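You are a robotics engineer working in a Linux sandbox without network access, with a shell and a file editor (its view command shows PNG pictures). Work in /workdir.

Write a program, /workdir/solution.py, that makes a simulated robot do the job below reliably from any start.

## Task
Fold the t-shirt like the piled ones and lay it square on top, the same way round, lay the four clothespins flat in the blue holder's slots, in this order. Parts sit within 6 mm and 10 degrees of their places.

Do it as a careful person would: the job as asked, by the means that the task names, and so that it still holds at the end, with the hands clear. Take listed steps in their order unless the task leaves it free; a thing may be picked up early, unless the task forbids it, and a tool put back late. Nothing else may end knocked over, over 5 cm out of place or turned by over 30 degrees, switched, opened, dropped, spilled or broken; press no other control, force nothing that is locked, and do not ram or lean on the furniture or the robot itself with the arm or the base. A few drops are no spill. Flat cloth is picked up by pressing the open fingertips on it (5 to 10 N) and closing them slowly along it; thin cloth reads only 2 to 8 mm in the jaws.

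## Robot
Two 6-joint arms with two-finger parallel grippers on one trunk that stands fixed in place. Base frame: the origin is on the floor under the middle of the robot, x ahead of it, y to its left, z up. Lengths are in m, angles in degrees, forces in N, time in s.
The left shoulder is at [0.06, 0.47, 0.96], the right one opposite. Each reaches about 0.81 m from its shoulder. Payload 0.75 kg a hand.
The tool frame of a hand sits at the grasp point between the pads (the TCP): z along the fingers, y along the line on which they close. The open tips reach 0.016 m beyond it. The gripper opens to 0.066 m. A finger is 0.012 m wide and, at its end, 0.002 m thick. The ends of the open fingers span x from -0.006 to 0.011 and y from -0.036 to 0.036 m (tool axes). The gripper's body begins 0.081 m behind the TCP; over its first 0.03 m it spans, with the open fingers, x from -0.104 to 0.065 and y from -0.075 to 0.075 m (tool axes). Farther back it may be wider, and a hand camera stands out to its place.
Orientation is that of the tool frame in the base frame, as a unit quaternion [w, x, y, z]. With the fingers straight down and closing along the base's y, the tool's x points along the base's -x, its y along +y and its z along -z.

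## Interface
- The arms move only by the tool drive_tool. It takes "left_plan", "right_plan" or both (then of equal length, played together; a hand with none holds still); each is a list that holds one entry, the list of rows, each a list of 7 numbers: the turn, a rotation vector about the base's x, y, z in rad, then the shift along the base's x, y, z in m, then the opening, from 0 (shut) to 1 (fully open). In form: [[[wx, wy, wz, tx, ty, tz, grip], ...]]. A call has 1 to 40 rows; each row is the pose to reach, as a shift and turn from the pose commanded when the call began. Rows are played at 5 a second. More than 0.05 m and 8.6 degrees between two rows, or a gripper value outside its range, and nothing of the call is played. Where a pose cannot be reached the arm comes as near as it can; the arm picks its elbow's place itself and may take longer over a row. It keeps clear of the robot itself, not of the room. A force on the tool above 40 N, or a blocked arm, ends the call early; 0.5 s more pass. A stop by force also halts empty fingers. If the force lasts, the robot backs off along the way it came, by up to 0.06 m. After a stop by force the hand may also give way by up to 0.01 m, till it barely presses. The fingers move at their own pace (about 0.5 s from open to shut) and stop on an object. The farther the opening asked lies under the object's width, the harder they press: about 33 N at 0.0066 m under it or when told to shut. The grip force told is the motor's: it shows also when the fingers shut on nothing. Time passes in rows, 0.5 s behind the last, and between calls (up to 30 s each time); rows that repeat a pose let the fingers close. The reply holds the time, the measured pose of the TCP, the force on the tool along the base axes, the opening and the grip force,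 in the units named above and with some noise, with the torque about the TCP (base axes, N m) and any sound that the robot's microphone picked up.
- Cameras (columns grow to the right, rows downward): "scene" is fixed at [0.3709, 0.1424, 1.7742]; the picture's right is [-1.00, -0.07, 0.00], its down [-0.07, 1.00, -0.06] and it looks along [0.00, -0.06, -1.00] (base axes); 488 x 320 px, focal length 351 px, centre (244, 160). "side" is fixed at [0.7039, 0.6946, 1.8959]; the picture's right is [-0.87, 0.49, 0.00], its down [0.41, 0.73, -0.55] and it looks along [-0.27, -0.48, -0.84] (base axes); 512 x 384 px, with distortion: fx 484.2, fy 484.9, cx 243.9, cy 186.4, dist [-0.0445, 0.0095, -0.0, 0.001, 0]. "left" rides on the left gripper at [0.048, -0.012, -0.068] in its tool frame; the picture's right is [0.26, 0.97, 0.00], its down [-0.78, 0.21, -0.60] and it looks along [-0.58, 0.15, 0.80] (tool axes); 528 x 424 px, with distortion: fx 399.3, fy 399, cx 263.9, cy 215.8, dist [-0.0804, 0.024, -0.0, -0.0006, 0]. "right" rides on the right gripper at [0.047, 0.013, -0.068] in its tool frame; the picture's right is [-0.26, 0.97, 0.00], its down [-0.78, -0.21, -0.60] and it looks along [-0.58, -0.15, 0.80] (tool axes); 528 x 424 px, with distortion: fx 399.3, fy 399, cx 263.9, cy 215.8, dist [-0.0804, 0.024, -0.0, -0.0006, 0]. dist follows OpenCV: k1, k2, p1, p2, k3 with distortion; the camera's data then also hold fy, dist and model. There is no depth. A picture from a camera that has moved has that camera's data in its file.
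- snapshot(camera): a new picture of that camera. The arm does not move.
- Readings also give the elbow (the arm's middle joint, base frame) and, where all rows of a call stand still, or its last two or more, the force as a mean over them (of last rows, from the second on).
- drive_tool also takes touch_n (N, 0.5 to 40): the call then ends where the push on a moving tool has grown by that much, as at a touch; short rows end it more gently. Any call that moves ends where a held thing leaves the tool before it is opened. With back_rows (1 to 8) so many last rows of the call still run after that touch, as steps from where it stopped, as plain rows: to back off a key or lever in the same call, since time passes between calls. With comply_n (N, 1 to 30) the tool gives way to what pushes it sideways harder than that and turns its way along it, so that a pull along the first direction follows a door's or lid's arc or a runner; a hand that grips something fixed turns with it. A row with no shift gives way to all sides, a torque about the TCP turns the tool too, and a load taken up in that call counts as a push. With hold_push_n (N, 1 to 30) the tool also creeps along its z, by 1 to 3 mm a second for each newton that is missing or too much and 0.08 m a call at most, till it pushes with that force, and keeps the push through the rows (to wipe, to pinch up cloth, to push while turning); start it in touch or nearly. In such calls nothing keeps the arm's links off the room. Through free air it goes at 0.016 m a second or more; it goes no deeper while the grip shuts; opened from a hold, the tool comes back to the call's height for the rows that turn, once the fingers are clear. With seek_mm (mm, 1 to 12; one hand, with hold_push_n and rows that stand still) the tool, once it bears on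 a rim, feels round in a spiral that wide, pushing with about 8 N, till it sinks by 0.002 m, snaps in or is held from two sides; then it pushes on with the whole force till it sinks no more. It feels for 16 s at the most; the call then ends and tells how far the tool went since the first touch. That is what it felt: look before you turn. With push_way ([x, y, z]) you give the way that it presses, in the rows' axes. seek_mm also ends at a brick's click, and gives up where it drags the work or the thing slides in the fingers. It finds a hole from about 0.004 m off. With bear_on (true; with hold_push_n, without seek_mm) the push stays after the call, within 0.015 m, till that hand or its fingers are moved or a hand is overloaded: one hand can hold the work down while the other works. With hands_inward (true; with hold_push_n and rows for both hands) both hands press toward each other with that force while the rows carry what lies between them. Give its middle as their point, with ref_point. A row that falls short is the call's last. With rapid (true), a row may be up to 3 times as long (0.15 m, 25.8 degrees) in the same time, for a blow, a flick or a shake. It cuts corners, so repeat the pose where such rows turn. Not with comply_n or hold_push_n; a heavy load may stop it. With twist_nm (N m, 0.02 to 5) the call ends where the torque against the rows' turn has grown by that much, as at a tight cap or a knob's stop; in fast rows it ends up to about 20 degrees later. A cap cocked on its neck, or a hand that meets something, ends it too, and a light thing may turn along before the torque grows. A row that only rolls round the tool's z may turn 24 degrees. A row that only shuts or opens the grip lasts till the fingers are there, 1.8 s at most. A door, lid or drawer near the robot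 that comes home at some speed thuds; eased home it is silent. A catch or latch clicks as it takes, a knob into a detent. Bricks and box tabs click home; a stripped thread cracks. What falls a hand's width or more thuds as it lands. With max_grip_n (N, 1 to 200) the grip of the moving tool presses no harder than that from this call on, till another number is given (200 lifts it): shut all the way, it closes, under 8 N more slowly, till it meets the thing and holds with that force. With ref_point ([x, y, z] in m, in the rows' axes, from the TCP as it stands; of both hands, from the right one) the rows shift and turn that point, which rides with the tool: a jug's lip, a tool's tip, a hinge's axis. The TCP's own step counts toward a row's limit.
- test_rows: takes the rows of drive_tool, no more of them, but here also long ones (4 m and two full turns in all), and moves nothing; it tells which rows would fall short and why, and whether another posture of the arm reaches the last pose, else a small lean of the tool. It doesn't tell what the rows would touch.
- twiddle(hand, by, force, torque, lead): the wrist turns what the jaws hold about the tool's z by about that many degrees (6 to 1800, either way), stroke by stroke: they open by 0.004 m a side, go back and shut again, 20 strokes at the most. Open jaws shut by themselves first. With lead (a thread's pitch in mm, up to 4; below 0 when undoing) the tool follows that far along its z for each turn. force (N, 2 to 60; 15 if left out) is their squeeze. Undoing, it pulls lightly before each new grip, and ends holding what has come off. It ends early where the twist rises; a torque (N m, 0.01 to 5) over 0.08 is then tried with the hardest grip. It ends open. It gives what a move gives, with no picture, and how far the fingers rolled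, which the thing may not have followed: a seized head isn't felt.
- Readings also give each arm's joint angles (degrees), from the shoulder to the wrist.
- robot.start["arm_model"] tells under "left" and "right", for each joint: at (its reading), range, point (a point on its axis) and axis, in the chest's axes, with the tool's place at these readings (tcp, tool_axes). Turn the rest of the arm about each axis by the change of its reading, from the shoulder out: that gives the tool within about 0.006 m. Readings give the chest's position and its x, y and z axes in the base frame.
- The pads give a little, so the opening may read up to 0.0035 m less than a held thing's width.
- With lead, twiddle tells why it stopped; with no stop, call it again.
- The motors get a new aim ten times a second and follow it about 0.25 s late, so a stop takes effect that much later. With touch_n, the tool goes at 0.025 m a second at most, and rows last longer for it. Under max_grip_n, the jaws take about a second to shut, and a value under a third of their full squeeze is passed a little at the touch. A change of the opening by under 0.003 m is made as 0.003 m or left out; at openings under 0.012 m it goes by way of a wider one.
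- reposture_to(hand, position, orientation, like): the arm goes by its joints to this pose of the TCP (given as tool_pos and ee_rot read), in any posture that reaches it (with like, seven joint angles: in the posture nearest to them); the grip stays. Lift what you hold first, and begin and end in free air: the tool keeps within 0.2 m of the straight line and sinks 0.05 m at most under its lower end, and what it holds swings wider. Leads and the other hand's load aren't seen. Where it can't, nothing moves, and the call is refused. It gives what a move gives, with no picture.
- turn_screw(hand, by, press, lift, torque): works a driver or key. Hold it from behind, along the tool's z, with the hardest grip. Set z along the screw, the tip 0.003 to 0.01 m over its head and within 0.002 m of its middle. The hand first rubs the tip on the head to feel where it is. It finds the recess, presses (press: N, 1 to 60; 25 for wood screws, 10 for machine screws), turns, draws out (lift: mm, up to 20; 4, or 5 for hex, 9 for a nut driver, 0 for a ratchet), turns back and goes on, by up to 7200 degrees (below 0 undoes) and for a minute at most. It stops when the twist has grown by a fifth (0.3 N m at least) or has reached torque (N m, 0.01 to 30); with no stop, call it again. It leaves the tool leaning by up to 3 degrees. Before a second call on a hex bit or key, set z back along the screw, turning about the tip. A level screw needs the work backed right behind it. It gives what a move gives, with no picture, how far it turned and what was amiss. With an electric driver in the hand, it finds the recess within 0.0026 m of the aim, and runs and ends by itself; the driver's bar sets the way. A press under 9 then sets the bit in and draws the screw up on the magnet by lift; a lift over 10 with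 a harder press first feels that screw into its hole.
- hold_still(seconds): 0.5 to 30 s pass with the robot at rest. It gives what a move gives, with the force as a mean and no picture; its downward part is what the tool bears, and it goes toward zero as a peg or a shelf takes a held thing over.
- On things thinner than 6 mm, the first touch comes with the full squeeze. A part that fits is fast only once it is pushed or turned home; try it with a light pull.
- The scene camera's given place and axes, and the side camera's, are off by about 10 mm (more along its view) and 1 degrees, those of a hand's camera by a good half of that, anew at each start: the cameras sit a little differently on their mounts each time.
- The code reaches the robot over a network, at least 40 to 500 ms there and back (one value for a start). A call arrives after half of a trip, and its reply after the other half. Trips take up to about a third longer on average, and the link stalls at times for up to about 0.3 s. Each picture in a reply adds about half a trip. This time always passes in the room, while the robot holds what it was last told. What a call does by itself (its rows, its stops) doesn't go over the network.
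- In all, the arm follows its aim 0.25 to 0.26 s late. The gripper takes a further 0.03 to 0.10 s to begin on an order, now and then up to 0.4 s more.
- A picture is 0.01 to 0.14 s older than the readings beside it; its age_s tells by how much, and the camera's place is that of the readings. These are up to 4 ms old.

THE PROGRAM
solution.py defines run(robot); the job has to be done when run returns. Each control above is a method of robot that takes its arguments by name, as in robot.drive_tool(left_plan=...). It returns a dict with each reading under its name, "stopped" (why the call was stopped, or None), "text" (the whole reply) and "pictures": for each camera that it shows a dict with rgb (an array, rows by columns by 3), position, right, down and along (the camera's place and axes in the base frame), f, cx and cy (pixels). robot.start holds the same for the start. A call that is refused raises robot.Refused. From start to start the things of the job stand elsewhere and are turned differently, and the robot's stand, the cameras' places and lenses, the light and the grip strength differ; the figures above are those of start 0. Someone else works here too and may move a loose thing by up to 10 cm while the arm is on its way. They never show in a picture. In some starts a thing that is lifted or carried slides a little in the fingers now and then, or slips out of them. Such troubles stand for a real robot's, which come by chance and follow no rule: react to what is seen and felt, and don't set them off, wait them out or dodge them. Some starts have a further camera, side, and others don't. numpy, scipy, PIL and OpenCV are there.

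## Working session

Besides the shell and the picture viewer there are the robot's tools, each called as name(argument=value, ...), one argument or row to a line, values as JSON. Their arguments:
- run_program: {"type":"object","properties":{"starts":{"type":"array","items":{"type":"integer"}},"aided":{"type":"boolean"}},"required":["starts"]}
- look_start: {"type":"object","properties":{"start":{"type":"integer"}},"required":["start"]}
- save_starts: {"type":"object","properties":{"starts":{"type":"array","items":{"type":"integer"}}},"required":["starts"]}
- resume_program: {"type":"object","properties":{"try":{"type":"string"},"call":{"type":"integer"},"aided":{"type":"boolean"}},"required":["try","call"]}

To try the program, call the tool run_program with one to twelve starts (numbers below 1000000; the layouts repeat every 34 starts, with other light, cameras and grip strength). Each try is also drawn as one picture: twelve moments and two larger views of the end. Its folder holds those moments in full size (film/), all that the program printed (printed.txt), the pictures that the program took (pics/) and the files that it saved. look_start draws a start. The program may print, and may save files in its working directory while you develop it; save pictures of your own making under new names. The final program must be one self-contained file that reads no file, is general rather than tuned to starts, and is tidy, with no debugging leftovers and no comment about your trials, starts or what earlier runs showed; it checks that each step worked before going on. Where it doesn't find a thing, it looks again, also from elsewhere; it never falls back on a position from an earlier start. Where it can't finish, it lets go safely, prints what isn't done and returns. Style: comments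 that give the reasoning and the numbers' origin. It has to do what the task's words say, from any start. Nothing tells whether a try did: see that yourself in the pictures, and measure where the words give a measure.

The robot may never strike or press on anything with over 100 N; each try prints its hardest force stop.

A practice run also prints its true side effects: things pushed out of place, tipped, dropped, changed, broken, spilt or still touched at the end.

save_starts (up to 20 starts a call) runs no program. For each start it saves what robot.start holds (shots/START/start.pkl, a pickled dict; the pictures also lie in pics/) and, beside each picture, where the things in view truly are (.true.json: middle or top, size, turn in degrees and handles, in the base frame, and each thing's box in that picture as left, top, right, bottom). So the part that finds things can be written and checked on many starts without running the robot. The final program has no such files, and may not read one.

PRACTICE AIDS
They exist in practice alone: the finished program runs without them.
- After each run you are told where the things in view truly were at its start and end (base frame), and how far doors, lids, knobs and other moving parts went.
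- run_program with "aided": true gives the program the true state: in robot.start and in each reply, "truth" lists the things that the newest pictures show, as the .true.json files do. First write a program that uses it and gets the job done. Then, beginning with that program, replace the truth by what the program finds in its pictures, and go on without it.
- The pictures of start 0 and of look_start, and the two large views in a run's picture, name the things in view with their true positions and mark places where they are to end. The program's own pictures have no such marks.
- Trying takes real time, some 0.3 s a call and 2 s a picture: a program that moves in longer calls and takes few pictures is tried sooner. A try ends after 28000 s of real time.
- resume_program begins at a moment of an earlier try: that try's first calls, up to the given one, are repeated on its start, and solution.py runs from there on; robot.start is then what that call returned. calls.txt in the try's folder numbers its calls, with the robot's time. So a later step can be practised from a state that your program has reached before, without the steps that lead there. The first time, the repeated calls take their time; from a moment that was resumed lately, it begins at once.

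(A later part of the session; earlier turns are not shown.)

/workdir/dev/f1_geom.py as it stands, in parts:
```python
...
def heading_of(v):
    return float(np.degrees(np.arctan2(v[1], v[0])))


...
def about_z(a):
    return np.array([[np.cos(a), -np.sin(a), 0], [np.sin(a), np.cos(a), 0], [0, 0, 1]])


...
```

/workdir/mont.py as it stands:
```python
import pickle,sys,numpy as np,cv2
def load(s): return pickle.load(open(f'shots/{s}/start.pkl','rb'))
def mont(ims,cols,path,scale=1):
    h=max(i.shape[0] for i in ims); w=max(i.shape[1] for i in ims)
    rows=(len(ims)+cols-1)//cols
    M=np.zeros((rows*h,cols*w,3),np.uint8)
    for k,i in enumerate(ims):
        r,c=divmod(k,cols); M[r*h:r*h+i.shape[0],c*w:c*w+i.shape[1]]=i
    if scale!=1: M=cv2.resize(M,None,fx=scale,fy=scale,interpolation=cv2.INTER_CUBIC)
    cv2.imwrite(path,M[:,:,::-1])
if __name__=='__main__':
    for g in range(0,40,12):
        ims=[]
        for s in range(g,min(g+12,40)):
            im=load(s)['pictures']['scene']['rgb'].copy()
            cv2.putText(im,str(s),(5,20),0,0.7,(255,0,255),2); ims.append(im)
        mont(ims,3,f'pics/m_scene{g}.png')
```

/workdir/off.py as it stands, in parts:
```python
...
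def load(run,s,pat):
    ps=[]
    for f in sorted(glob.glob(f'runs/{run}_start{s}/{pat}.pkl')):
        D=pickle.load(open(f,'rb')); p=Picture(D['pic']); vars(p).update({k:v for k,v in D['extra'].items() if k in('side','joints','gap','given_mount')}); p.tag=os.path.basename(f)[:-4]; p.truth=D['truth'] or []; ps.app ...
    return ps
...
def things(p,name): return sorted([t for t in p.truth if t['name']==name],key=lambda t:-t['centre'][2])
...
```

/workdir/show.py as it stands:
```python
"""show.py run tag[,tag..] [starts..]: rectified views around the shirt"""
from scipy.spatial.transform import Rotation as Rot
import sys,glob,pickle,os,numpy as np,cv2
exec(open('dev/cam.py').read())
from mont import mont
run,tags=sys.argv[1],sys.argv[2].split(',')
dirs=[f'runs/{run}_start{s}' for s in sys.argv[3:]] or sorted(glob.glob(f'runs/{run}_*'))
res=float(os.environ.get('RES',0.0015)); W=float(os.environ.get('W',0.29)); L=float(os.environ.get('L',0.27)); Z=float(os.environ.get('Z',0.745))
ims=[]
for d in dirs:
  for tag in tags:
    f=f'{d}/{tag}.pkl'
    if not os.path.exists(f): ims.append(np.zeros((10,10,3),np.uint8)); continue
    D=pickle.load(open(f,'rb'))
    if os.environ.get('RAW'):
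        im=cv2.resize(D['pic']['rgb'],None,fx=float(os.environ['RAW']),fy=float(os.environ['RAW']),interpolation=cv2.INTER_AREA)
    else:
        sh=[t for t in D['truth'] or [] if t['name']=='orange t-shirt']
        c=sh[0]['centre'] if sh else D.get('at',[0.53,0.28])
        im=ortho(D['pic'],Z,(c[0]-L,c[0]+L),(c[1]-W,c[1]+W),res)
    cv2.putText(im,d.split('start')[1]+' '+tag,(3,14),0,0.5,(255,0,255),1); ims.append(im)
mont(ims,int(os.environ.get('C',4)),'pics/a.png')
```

run_program(
  starts=[2,3,8,25],
  aided=true,
)

```text
start 2: the program ran to its end; ended at 131 s after 67 calls; force stops 0; side effects: none; picture: runs/023_start2/film.png
truly, at the start (base frame, m): orange t-shirt middle [0.568, 0.251, 0.742], its own corners (two of the hem, then the upper outer ends) [[0.337, 0.084, 0.742], [0.337, 0.417, 0.742], [0.683, 0.503, 0.743], [0.683, -0.002, 0.743]], the middle of its top edge [0.771, 0.251, 0.742], 100% lying open; blue holder middle [0.438, -0.229, 0.746], turned 90.0 degrees; clothespin middle [0.355, -0.104, 0.748], turned 86.0 degrees; clothespin middle [0.433, 0.002, 0.748], turned 1.0 degrees; clothespin middle [0.422, -0.072, 0.748], turned 112.0 degrees; clothespin middle [0.49, -0.103, 0.748], turned -110.0 degrees; folded orange t-shirt middle [0.66, -0.131, 0.771], turned -93.0 degrees; folded orange t-shirt middle [0.67, -0.131, 0.75], turned -95.0 degrees
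truly, at the end (base frame, m): orange t-shirt middle [0.568, 0.251, 0.742], its own corners (two of the hem, then the upper outer ends) [[0.337, 0.084, 0.742], [0.337, 0.417, 0.742], [0.683, 0.503, 0.743], [0.683, -0.002, 0.743]], the middle of its top edge [0.771, 0.251, 0.742], 100% lying open; blue holder middle [0.438, -0.229, 0.746], turned 90.0 degrees; clothespin middle [0.355, -0.104, 0.748], turned 86.0 degrees; clothespin middle [0.433, 0.002, 0.748], turned 1.0 degrees; clothespin middle [0.422, -0.072, 0.748], turned 112.0 degrees; clothespin middle [0.49, -0.103, 0.748], turned -110.0 degrees; folded orange t-shirt middle [0.653, -0.138, 0.771], turned -110.0 degrees; folded orange t-shirt middle [0.705, -0.13, 0.75], turned -119.0 degrees

start 3: the program ran to its end; ended at 138 s after 67 calls; force stops 0; side effects: none; picture: runs/023_start3/film.png
truly, at the start (base frame, m): orange t-shirt middle [0.529, 0.22, 0.742], its own corners (two of the hem, then the upper outer ends) [[0.301, 0.049, 0.742], [0.294, 0.382, 0.742], [0.639, 0.475, 0.743], [0.649, -0.03, 0.743]], the middle of its top edge [0.732, 0.224, 0.742], 100% lying open; blue holder middle [0.382, -0.278, 0.746], turned -179.0 degrees; clothespin middle [0.299, -0.152, 0.748], turned 86.0 degrees; clothespin middle [0.26, -0.214, 0.748], turned 98.0 degrees; clothespin middle [0.332, -0.046, 0.748], turned -66.0 degrees; clothespin middle [0.418, -0.129, 0.748], turned 59.0 degrees; folded orange t-shirt middle [0.617, -0.207, 0.771], turned -73.0 degrees; folded orange t-shirt middle [0.627, -0.196, 0.75], turned -76.0 degrees
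truly, at the end (base frame, m): orange t-shirt middle [0.529, 0.22, 0.742], its own corners (two of the hem, then the upper outer ends) [[0.301, 0.049, 0.742], [0.294, 0.382, 0.742], [0.639, 0.475, 0.743], [0.649, -0.03, 0.743]], the middle of its top edge [0.732, 0.224, 0.742], 100% lying open; blue holder middle [0.382, -0.278, 0.746], turned -179.0 degrees; clothespin middle [0.299, -0.152, 0.748], turned 86.0 degrees; clothespin middle [0.26, -0.214, 0.748], turned 98.0 degrees; clothespin middle [0.332, -0.046, 0.748], turned -66.0 degrees; clothespin middle [0.418, -0.129, 0.748], turned 59.0 degrees; mustard pot middle [0.347, 0.579, 0.757], turned 90.0 degrees; pepper pot middle [0.307, 0.634, 0.768], turned 90.0 degrees; salt pot middle [0.382, 0.634, 0.768], turned 90.0 degrees; folded orange t-shirt middle [0.616, -0.201, 0.771], turned -71.0 degrees; folded orange t-shirt middle [0.628, -0.19, 0.75], turned -74.0 degrees; egg spoon middle [0.345, 0.685, 0.748], turned -88.0 degrees; egg spoon middle [0.345, 0.734, 0.748], turned -92.0 degrees

start 8: the program ran to its end; ended at 143 s after 67 calls; force stops 0; side effects: ps pile was pushed out of place; picture: runs/023_start8/film.png
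truly, at the start (base frame, m): orange t-shirt middle [0.529, 0.226, 0.742], its own corners (two of the hem, then the upper outer ends) [[0.289, 0.071, 0.742], [0.306, 0.404, 0.742], [0.656, 0.472, 0.743], [0.631, -0.032, 0.743]], the middle of its top edge [0.732, 0.216, 0.742], 100% lying open; blue holder middle [0.374, -0.328, 0.746], turned 3.0 degrees; clothespin middle [0.285, -0.097, 0.748], turned -122.0 degrees; clothespin middle [0.346, -0.082, 0.748], turned -99.0 degrees; clothespin middle [0.37, -0.189, 0.748], turned 106.0 degrees; clothespin middle [0.428, -0.154, 0.748], turned -96.0 degrees; folded orange t-shirt middle [0.666, -0.239, 0.771], turned -80.0 degrees; folded orange t-shirt middle [0.677, -0.228, 0.75], turned -83.0 degrees
truly, at the end (base frame, m): orange t-shirt middle [0.529, 0.226, 0.742], its own corners (two of the hem, then the upper outer ends) [[0.289, 0.071, 0.742], [0.306, 0.404, 0.742], [0.656, 0.472, 0.743], [0.631, -0.032, 0.743]], the middle of its top edge [0.732, 0.216, 0.742], 100% lying open; blue holder middle [0.374, -0.328, 0.746], turned 3.0 degrees; clothespin middle [0.285, -0.097, 0.748], turned -122.0 degrees; clothespin middle [0.346, -0.082, 0.748], turned -99.0 degrees; clothespin middle [0.37, -0.189, 0.748], turned 106.0 degrees; clothespin middle [0.428, -0.154, 0.748], turned -96.0 degrees; folded orange t-shirt middle [0.618, -0.195, 0.771], turned -130.0 degrees; mustard pot middle [0.347, 0.579, 0.757], turned 90.0 degrees; folded orange t-shirt middle [0.625, -0.196, 0.75], turned -132.0 degrees; pepper pot middle [0.307, 0.634, 0.768], turned 90.0 degrees; salt pot middle [0.382, 0.634, 0.768], turned 90.0 degrees; egg spoon middle [0.344, 0.686, 0.748], turned -88.0 degrees; egg spoon middle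 [0.344, 0.734, 0.748], turned -92.0 degrees

start 25: the program ran to its end; ended at 136 s after 67 calls; force stops 0; side effects: none; picture: runs/023_start25/film.png
truly, at the start (base frame, m): orange t-shirt middle [0.518, 0.201, 0.742], its own corners (two of the hem, then the upper outer ends) [[0.287, 0.034, 0.742], [0.286, 0.367, 0.742], [0.633, 0.453, 0.743], [0.633, -0.052, 0.743]], the middle of its top edge [0.721, 0.201, 0.742], 100% lying open; blue holder middle [0.36, -0.295, 0.746], turned -93.0 degrees; clothespin middle [0.31, -0.116, 0.748], turned 73.0 degrees; clothespin middle [0.357, -0.111, 0.748], turned -92.0 degrees; clothespin middle [0.467, -0.176, 0.748], turned 113.0 degrees; clothespin middle [0.398, -0.019, 0.748], turned -155.0 degrees; folded orange t-shirt middle [0.655, -0.235, 0.771], turned -89.0 degrees; folded orange t-shirt middle [0.665, -0.231, 0.75], turned -92.0 degrees
truly, at the end (base frame, m): orange t-shirt middle [0.518, 0.201, 0.742], its own corners (two of the hem, then the upper outer ends) [[0.287, 0.034, 0.742], [0.286, 0.367, 0.742], [0.633, 0.453, 0.743], [0.633, -0.052, 0.743]], the middle of its top edge [0.721, 0.201, 0.742], 100% lying open; blue holder middle [0.36, -0.295, 0.746], turned -93.0 degrees; clothespin middle [0.31, -0.116, 0.748], turned 73.0 degrees; clothespin middle [0.357, -0.111, 0.748], turned -92.0 degrees; clothespin middle [0.463, -0.175, 0.748], turned 109.0 degrees; clothespin middle [0.398, -0.019, 0.748], turned -155.0 degrees; mustard pot middle [0.347, 0.579, 0.757], turned 90.0 degrees; pepper pot middle [0.307, 0.634, 0.768], turned 90.0 degrees; salt pot middle [0.382, 0.634, 0.768], turned 90.0 degrees; folded orange t-shirt middle [0.651, -0.226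, 0.771], turned -85.0 degrees; egg spoon middle [0.344, 0.686, 0.748], turned -88.0 degrees; folded orange t-shirt middle [0.675, -0.223, 0.75], turned -88.0 degrees
```

```bash
cd /workdir; for s in 3 2 8 25; do echo "-- $s"; sed -n '/== M/,$p' runs/023_start$s/log.txt | grep -v pic | sed 's/np.float64//g' | cut -c1-170; done
```

```text
-- 3
== M
>> start top vs goal (0.0, 0.0, 0.0) low vs top (12.8, 7.6, -3.0)
>> drawn top vs goal (5.4, -2.7, 1.0) low vs top (15.8, 6.4, -3.0)
>> turned top vs goal (-55.7, 18.5, -49.0) low vs top (11.0, 2.2, -2.0)
   SHORT right 0.029 [ 0.613 -0.183  0.84 ]  []
   SHORT right 0.04 [ 0.627 -0.172  0.812]  ['rightan: row 1 (row 1: joint 2 at its end (1 is at the shoulder); short by 0.018 m and 1.0 degrees)']
   SHORT right 0.056 [ 0.627 -0.172  0.782]  ['rightan: row 1 (row 1: joint 2 at its end (1 is at the shoulder); short by 0.011 m and 1.0 degrees)']
   SHORT right 0.055 [ 0.614 -0.184  0.835]  []
>> back top vs goal (-9.8, -30.4, 51.0) low vs top (15.0, 6.2, -3.0)
>> home top vs goal (0.8, 6.0, 2.0) low vs top (14.9, 6.5, -3.0)
-- 2
== M
>> start top vs goal (0.0, 0.0, 0.0) low vs top (10.0, 0.5, -2.0)
   SHORT right 0.02 [ 0.578 -0.199  0.82 ]  []
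>> drawn top vs goal (7.8, 4.4, 12.0) low vs top (67.9, 38.9, -10.0)
>> turned top vs goal (-30.6, 6.7, -82.0) low vs top (62.2, 38.9, -9.0)
   SHORT right 0.032 [ 0.606 -0.182  0.782]  ['rightan: row 1 (row 1: joint 2 at its end (1 is at the shoulder); short by 0.021 m and 2.0 degrees)']
   SHORT right 0.022 [ 0.599 -0.191  0.798]  ['rightan: row 26 (row 26: joint 2 at its end (1 is at the shoulder); short by 0.0 m and 0.0 degrees)']
   SHORT right 0.022 [ 0.606 -0.201  0.82 ]  []
>> back top vs goal (-14.4, -19.7, 60.0) low vs top (66.3, 42.0, -10.0)
   SHORT right 0.02 [ 0.666 -0.132  0.82 ]  []
>> home top vs goal (-6.6, -7.4, -17.0) low vs top (46.1, 25.3, -9.0)
-- 8
== M
>> start top vs goal (0.0, 0.0, 0.0) low vs top (12.7, 8.9, -3.0)
   SHORT right 0.028 [ 0.586 -0.206  0.82 ]  []
>> drawn top vs goal (12.1, -6.2, -8.0) low vs top (12.2, 4.6, -2.0)
   SHORT right 0.027 [ 0.583 -0.188  0.82 ]  []
>> turned top vs goal (4.8, -1.8, 85.0) low vs top (8.5, 1.3, -2.0)
   SHORT right 0.021 [ 0.587 -0.213  0.82 ]  []
>> back top vs goal (16.2, -42.2, 64.0) low vs top (6.9, 6.1, -2.0)
   SHORT right 0.042 [ 0.673 -0.236  0.784]  ['rightan: row 11 (row 11: joint 2 at its end (1 is at the shoulder); short by 0.001 m and 2.0 degrees)']
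   SHORT right 0.03 [ 0.649 -0.202  0.82 ]  []
>> home top vs goal (-39.6, 51.7, -50.0) low vs top (6.0, 3.7, -2.0)
-- 25
== M
>> start top vs goal (0.0, 0.0, 0.0) low vs top (10.1, 3.8, -3.0)
   SHORT right 0.035 [ 0.591 -0.208  0.82 ]  []
>> drawn top vs goal (12.0, -2.2, 1.0) low vs top (22.0, 0.2, -3.0)
   SHORT right 0.031 [ 0.593 -0.196  0.82 ]  []
>> turned top vs goal (-17.7, -1.9, 54.0) low vs top (21.4, -4.5, -3.0)
   SHORT right 0.035 [ 0.602 -0.18   0.82 ]  []
>> back top vs goal (10.0, -4.1, -46.0) low vs top (24.4, 5.9, -3.0)
   SHORT right 0.022 [ 0.661 -0.236  0.778]  []
   SHORT right 0.036 [ 0.656 -0.214  0.82 ]  []
>> home top vs goal (-3.8, 9.1, 4.0) low vs top (24.2, 0.9, -3.0)
```

```bash
cd /workdir
cat > t.py <<'E'
from off import *
for run,tags in (('021',('T0','Y0')),('022',('T0','T1'))):
  for s in (2,3,4,7,8,9,14,18,19,24,25,30):
    o=[]
    for t in tags:
        ps=load(run,s,t)
        if not ps or not things(ps[0],'orange t-shirt'): break
        sh=things(ps[0],'orange t-shirt')[0]; c=np.array(sh['own_corners']); n=np.array(sh['neck']); m=np.array(sh['centre'])
        cm=(c[2]+c[3])/2; ax=heading_of(c[3]-c[2]); o.append((heading_of(c[1]-c[0]),ax,(c[0]+c[1])/2-n,n))
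    if len(o)<2: continue
    (h0,a0,d0,_),(h1,a1,d1,_)=o; top,bot=(h1-h0)%360,(a1-a0)%360
    d1=about_z(-np.radians(bot))@d1
    print(run,s,'top turned',round(top),'bottom',round(bot),'hem-neck before',(d0[:2]*1000).round(),'change',((d1-d0)[:2]*1000).round())
E
python3 t.py
```

```text
021 2 top turned 169 bottom 159 hem-neck before [-39.  -4.] change [ 3. 17.]
021 3 top turned 158 bottom 150 hem-neck before [-56.   1.] change [0. 8.]
021 4 top turned 150 bottom 141 hem-neck before [-63. -15.] change [ 5. 10.]
021 7 top turned 160 bottom 157 hem-neck before [-49.  13.] change [1. 5.]
021 8 top turned 147 bottom 139 hem-neck before [-75.   3.] change [4. 2.]
021 9 top turned 164 bottom 147 hem-neck before [-62.  -4.] change [ 1. 14.]
021 18 top turned 160 bottom 154 hem-neck before [-17. -14.] change [3. 7.]
021 19 top turned 135 bottom 127 hem-neck before [-64. -29.] change [ 2. 11.]
021 24 top turned 154 bottom 153 hem-neck before [-45.   9.] change [3. 2.]
021 30 top turned 166 bottom 160 hem-neck before [-36. -11.] change [2. 7.]
022 2 top turned 226 bottom 218 hem-neck before [  6. -20.] change [3. 2.]
022 3 top turned 192 bottom 189 hem-neck before [-0. -3.] change [7. 2.]
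022 4 top turned 198 bottom 199 hem-neck before [ 8. -4.] change [2. 1.]
022 7 top turned 175 bottom 172 hem-neck before [29. 12.] change [2. 1.]
022 8 top turned 217 bottom 209 hem-neck before [ 20. -27.] change [ 8. 11.]
022 9 top turned 200 bottom 195 hem-neck before [5. 8.] change [-2.  2.]
022 14 top turned 198 bottom 198 hem-neck before [26.  7.] change [2. 1.]
022 18 top turned 170 bottom 175 hem-neck before [ 32. -18.] change [ 9. -4.]
022 19 top turned 206 bottom 203 hem-neck before [ 9. -3.] change [3. 0.]
022 24 top turned 172 bottom 170 hem-neck before [29. -6.] change [2. 5.]
022 25 top turned 146 bottom 160 hem-neck before [32.  7.] change [11.  7.]
```

```bash
cd /workdir; C=6 RES=0.0017 W=0.17 L=0.27 python3 show.py 022 H0 2 3 4 7 8 9 14 18 19 24 25 30; for s in 2 3 4 7 8 9 14 18 19 24 25 30; do echo -n "$s "; grep -E '>> right' runs/022_start$s/log.txt | tr '\n' ' '; sed -n '/== H/,$p' runs/022_start$s/log.txt | grep fit | sed -n '2,3p' | sed 's/.*)) //' | tr '\n' ' '; echo; done
```

```text
2 >> right [(18, -41, 6), (30, 58, 17), (373, -31, 23), (380, 34, 16), (436, -11, 2)] 0.48 36 [449. 168.] 0.37 [0.376 0.242] -23.1 [449. 186.] 0.41 [0.763 0.147] -5.9 
3 >> right [(21, -71, 6), (34, 47, 19), (379, -74, 6), (363, 41, 19), (439, -16, 2)] 0.47 30 [449. 164.] 0.35 [0.328 0.166] -4.6 [449. 184.] 0.4 [0.742 0.172] 4.1 
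4 >> right [(11, -42, 8), (73, 61, 28), (379, -56, 15), (372, 26, 18), (434, -12, 2)] 0.51 34 [449. 201.] 0.33 [0.363 0.197] -9.6 [449. 189.] 0.44 [0.765 0.175] 4.1 
7 >> right [(14, -40, 8), (30, 64, 9), (373, -42, 15), (365, 52, 15), (435, -8, 2)] 0.49 27 [449. 174.] 0.34 [0.366 0.195] -9.0 [449. 181.] 0.41 [0.77  0.194] 7.1 
8 >> right [(11, -63, 7), (35, 59, 15), (374, -45, 23), (363, 29, 24), (439, -17, 2)] 0.5 38 [449. 181.] 0.36 [0.347 0.241] -21.1 [449. 182.] 0.4 [0.744 0.127] -11.5 
9 >> right [(16, -59, 6), (25, 63, 11), (369, -50, 14), (367, 49, 16), (436, -13, 2)] 0.5 27 [449. 169.] 0.38 [0.324 0.176] -7.4 [449. 188.] 0.52 [0.734 0.164] 2.2 
14 >> right [(15, -40, 7), (30, 59, 19), (368, -57, 12), (374, 42, 18), (437, -14, 2)] 0.49 29 [449. 171.] 0.36 [0.349 0.175] -5.7 [449. 187.] 0.49 [0.761 0.165] 1.8 
18 >> right [(39, -119, 14), (21, 56, 17), (367, -63, 8), (367, 45, 19), (431, -13, 2)] 0.51 29 [449. 189.] 0.3 [0.32  0.163] -3.8 [449. 188.] 0.42 [0.734 0.164] 1.5 
19 >> right [(15, -54, 7), (26, 59, 12), (373, -63, 6), (372, 41, 19), (435, -11, 2)] 0.5 28 [449. 172.] 0.4 [0.379 0.179] -6.6 [449. 188.] 0.38 [0.792 0.166] 1.6 
24 >> right [(12, -36, 7), (24, 59, 12), (366, -49, 18), (372, 45, 18), (434, -15, 2)] 0.49 29 [449. 168.] 0.39 [0.326 0.17 ] -5.0 [449. 186.] 0.43 [0.741 0.164] 2.5 
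25 >> right [(13, -13, 19), (32, 50, 18), (371, -71, 18), (377, -2, 11), (435, -20, 2)] 0.48 40 [449. 162.] 0.37 [0.33  0.176] -6.9 [449. 181.] 0.45 [0.74  0.171] 3.7 
30 >> right [(13, -53, 6), (60, 50, 26), (369, -58, 8), (367, 48, 18), (427, -7, 2)] 0.49 26 [449. 185.] 0.36 [0.341 0.254] -21.5 [449. 188.] 0.37 [0.73  0.134] -10.1 
```

View /workdir/pics/a.png

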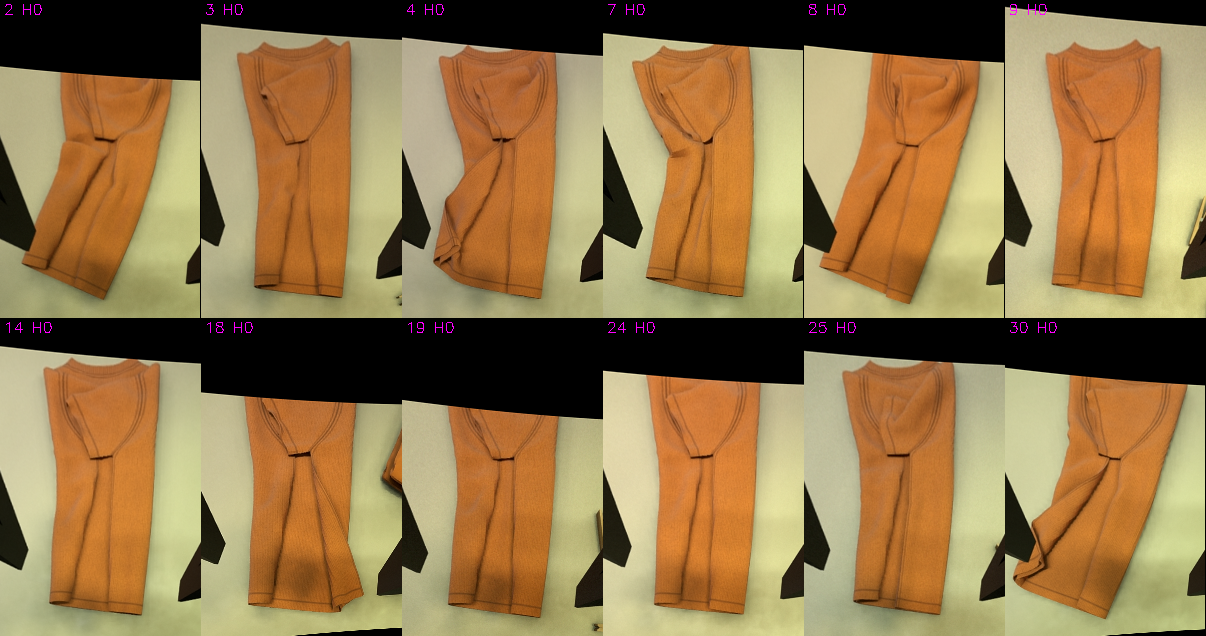

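```bash
cd /workdir; C=6 RES=0.0019 W=0.2 L=0.27 python3 show.py 022 L2,D0,R2 4 30 18 25 9 24; for r in 021 022; do for s in 2 3 4 7 8 9 14 18 19 24 25 30; do [ -f runs/${r}_start$s/log.txt ] && (echo -n "$r $s "; grep -E '>> (left|right)' runs/${r}_start$s/log.txt | sed 's/>> //; s/, /,/g' | awk '{printf "%s ", $2}' | sed 's/),(4[0-9][0-9],[^]]*]//g'; sed -n '/== L/,/== H/p' runs/${r}_start$s/log.txt | grep -c pinch); done; done
```

```text
021 2 [(6,-164,2),(18,63,11),(370,-44,12),(355,-239,2 [(20,-47,6),(27,61,11),(370,-51,16),(372,47,17 2
021 3 [(3,-164,2),(22,48,21),(374,-56,12),(351,-244,2 [(13,-25,8),(34,47,20),(378,-74,11),(371,43,18 2
021 4 [(0,-162,2),(22,53,11),(372,-53,15),(348,-245,2 [(19,-66,6),(33,52,9),(383,-60,11),(365,42,18 2
021 7 [(4,-163,2),(20,57,17),(372,-52,10),(348,-246,2 [(17,-43,6),(32,61,14),(379,-59,12),(372,29,11 2
021 8 [(3,-164,2),(19,58,14),(371,-47,9),(351,-243,2 [(11,-37,8),(30,58,12),(376,-53,19),(372,19,21 2
021 9 [(6,-163,2),(22,53,20),(374,-46,9),(353,-239,2 [(19,-41,6),(30,51,20),(379,-65,6),(375,49,16 2
021 18 [(6,-163,2),(18,63,18),(366,-45,10),(351,-242,2 [(20,-56,12),(20,60,18),(366,-60,7),(372,33,14 2
021 19 [(6,-165,2),(20,54,19),(368,-53,12),(353,-242,2 [(16,-55,7),(30,57,16),(369,-60,14),(373,38,17 2
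021 24 [(2,-164,2),(16,64,16),(354,-43,23),(351,-243,2 [(12,-31,7),(22,62,15),(354,-39,20),(371,35,16 2
021 30 [(4,-164,2),(13,69,17),(355,-59,12),(349,-244,2 [(13,-55,6),(17,67,17),(357,-65,13),(365,48,17 2
022 2 [(3,-160,2),(23,59,19),(365,-53,16),(346,-245,2 [(18,-41,6),(30,58,17),(373,-31,23),(380,34,16 2
022 3 [(7,-166,2),(22,51,20),(370,-55,10),(354,-243,2 [(21,-71,6),(34,47,19),(379,-74,6),(363,41,19 2
022 4 [(-3,-159,2),(65,48,23),(375,-48,14),(348,-245,2 [(11,-42,8),(73,61,28),(379,-56,15),(372,26,18 3
022 7 [(3,-164,2),(18,63,11),(360,-50,24),(349,-247,2 [(14,-40,8),(30,64,9),(373,-42,15),(365,52,15 2
022 8 [(4,-163,2),(22,55,18),(369,-47,10),(351,-242,2 [(11,-63,7),(35,59,15),(374,-45,23),(363,29,24 2
022 9 [(5,-164,2),(18,66,12),(365,-42,15),(352,-242,2 [(16,-59,6),(25,63,11),(369,-50,14),(367,49,16 2
022 14 [(4,-161,2),(21,61,21),(360,-57,14),(343,-248,2 [(15,-40,7),(30,59,19),(368,-57,12),(374,42,18 2
022 18 [(3,-161,2),(20,63,18),(368,-49,11),(348,-245,2 [(39,-119,14),(21,56,17),(367,-63,8),(367,45,19 6
022 19 [(3,-163,2),(20,61,15),(363,-66,13),(340,-253,2 [(15,-54,7),(26,59,12),(373,-63,6),(372,41,19 2
022 24 [(4,-163,2),(17,63,14),(362,-52,13),(350,-242,2 [(12,-36,7),(24,59,12),(366,-49,18),(372,45,18 2
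022 25 [(2,-163,2),(21,51,20),(368,-60,13),(348,-245,2 [(13,-13,19),(32,50,18),(371,-71,18),(377,-2,11 2
022 30 [(5,-161,2),(63,56,25),(371,-46,11),(355,-242,1 [(13,-53,6),(60,50,26),(369,-58,8),(367,48,18 3
```

View /workdir/pics/a.png

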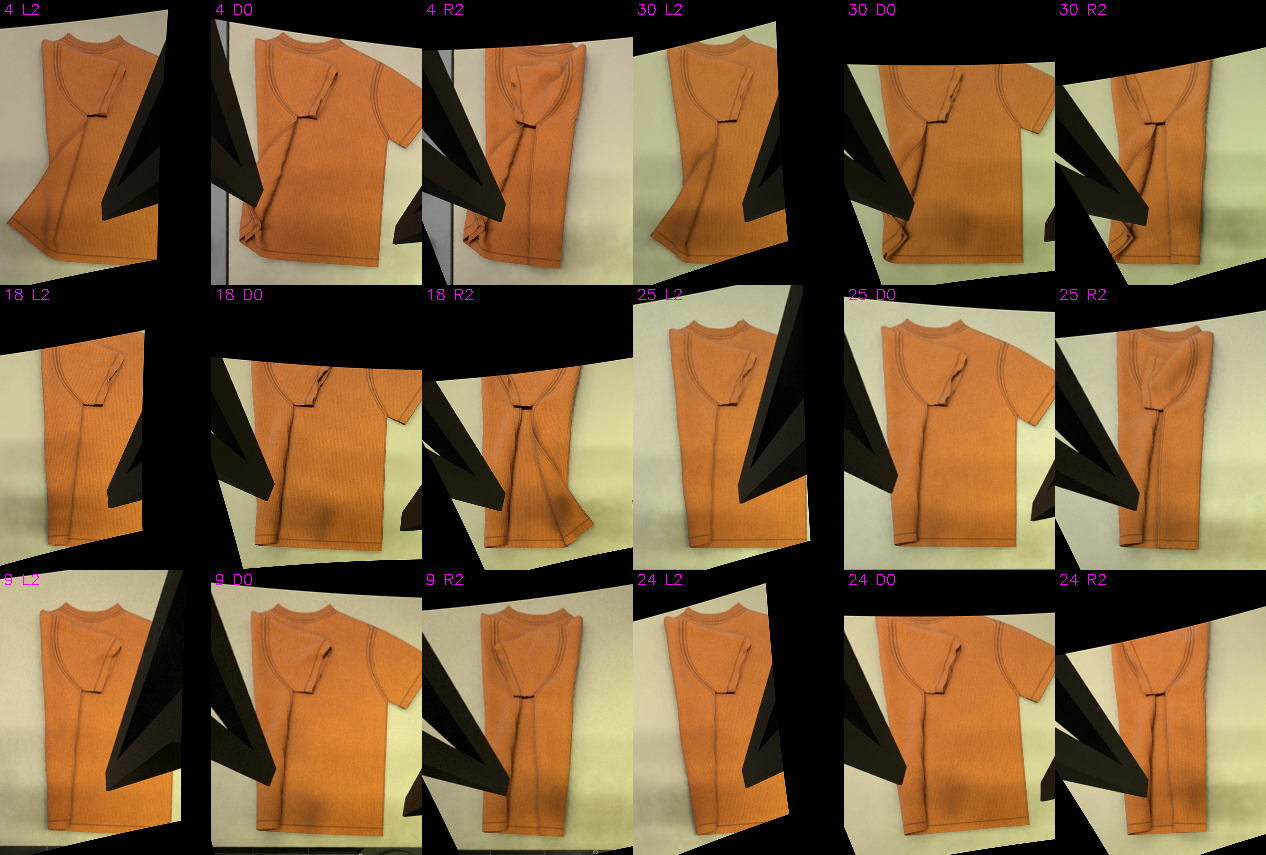

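```bash
cd /workdir; sed -n '/== R/,/== H/p' runs/022_start18/log.txt | grep -v pic | cut -c1-170; sed -n '/== L/,/== D/p' runs/022_start4/log.txt | grep -v pic | cut -c1-170; RAW=0.5 C=5 python3 show.py 022 R2,R3,R4,R5,R7 18
```

```text
== R
  fit cloth (0.0, 1.4, np.float64(0.1)) [449. 522.] 0.19 [0.528 0.098] -1.8
  edge 0.5
pinch True t=170.3 l tip=[ 8.3 -0.6  4.5] z=[ 0.15  0.02 -0.99] q=[40. 61. 48. -5. 66.  9.] F=[-0.2  0.7  6.7] gap=0.0031 
  edge 8.0
pinch True t=189.3 l tip=[12.  -2.   6.3] z=[ 0.   0.1 -1. ] q=[ 49.  27. 117.  -4.  41.  51.] F=[-1.   1.3  6.3] gap=0.0017 
  edge 4.0
pinch True t=208.8 l tip=[ 7.1 -2.8  6.3] z=[ 0.01  0.11 -0.99] q=[ 49.  26. 119.  -5.  40.  53.] F=[0.  0.3 6.4] gap=0.0024 
  edge None
pinch True t=232.6 l tip=[ 2.8 -3.4  6.4] z=[ 0.01  0.1  -1.  ] q=[ 50.  26. 119.  -5.  40.  54.] F=[-1.3  2.4  8. ] gap=0.0034 
  edge 10.0
pinch True t=256.8 l tip=[13.5 -1.5  6.6] z=[ 0.01  0.09 -1.  ] q=[ 49.  24. 123.  -5.  38.  52.] F=[0.3 0.7 9. ] gap=0.0044 
>> right [(39, -119, 14), (21, 56, 17), (367, -63, 8), (367, 45, 19), (431, -13, 2)] 0.51 29
== H
== L
  fit cloth (-1.2, 1.1, np.float64(0.5)) [449. 522.] 0.24 [0.66  0.453] -3.2
  edge 1.5
pinch True t=189.4 l tip=[ 6.9 -0.4  6. ] z=[ 0.14 -0.04 -0.99] q=[ 2. 61. 48.  1. 64. 28.] F=[-4.1  1.1  7.6] gap=0.0022 
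  edge 1.5
pinch True t=214.7 l tip=[5.2 2.1 4.2] z=[ 0.   -0.11 -0.99] q=[ 11.  29. 113.   9.  38.  -2.] F=[-0.7 -0.2  6.4] gap=0.0022 
>> left [(-3, -159, 2), (65, 48, 23), (375, -48, 14), (348, -245, 2), (425, 3, 2)] 0.77 28
== D
```

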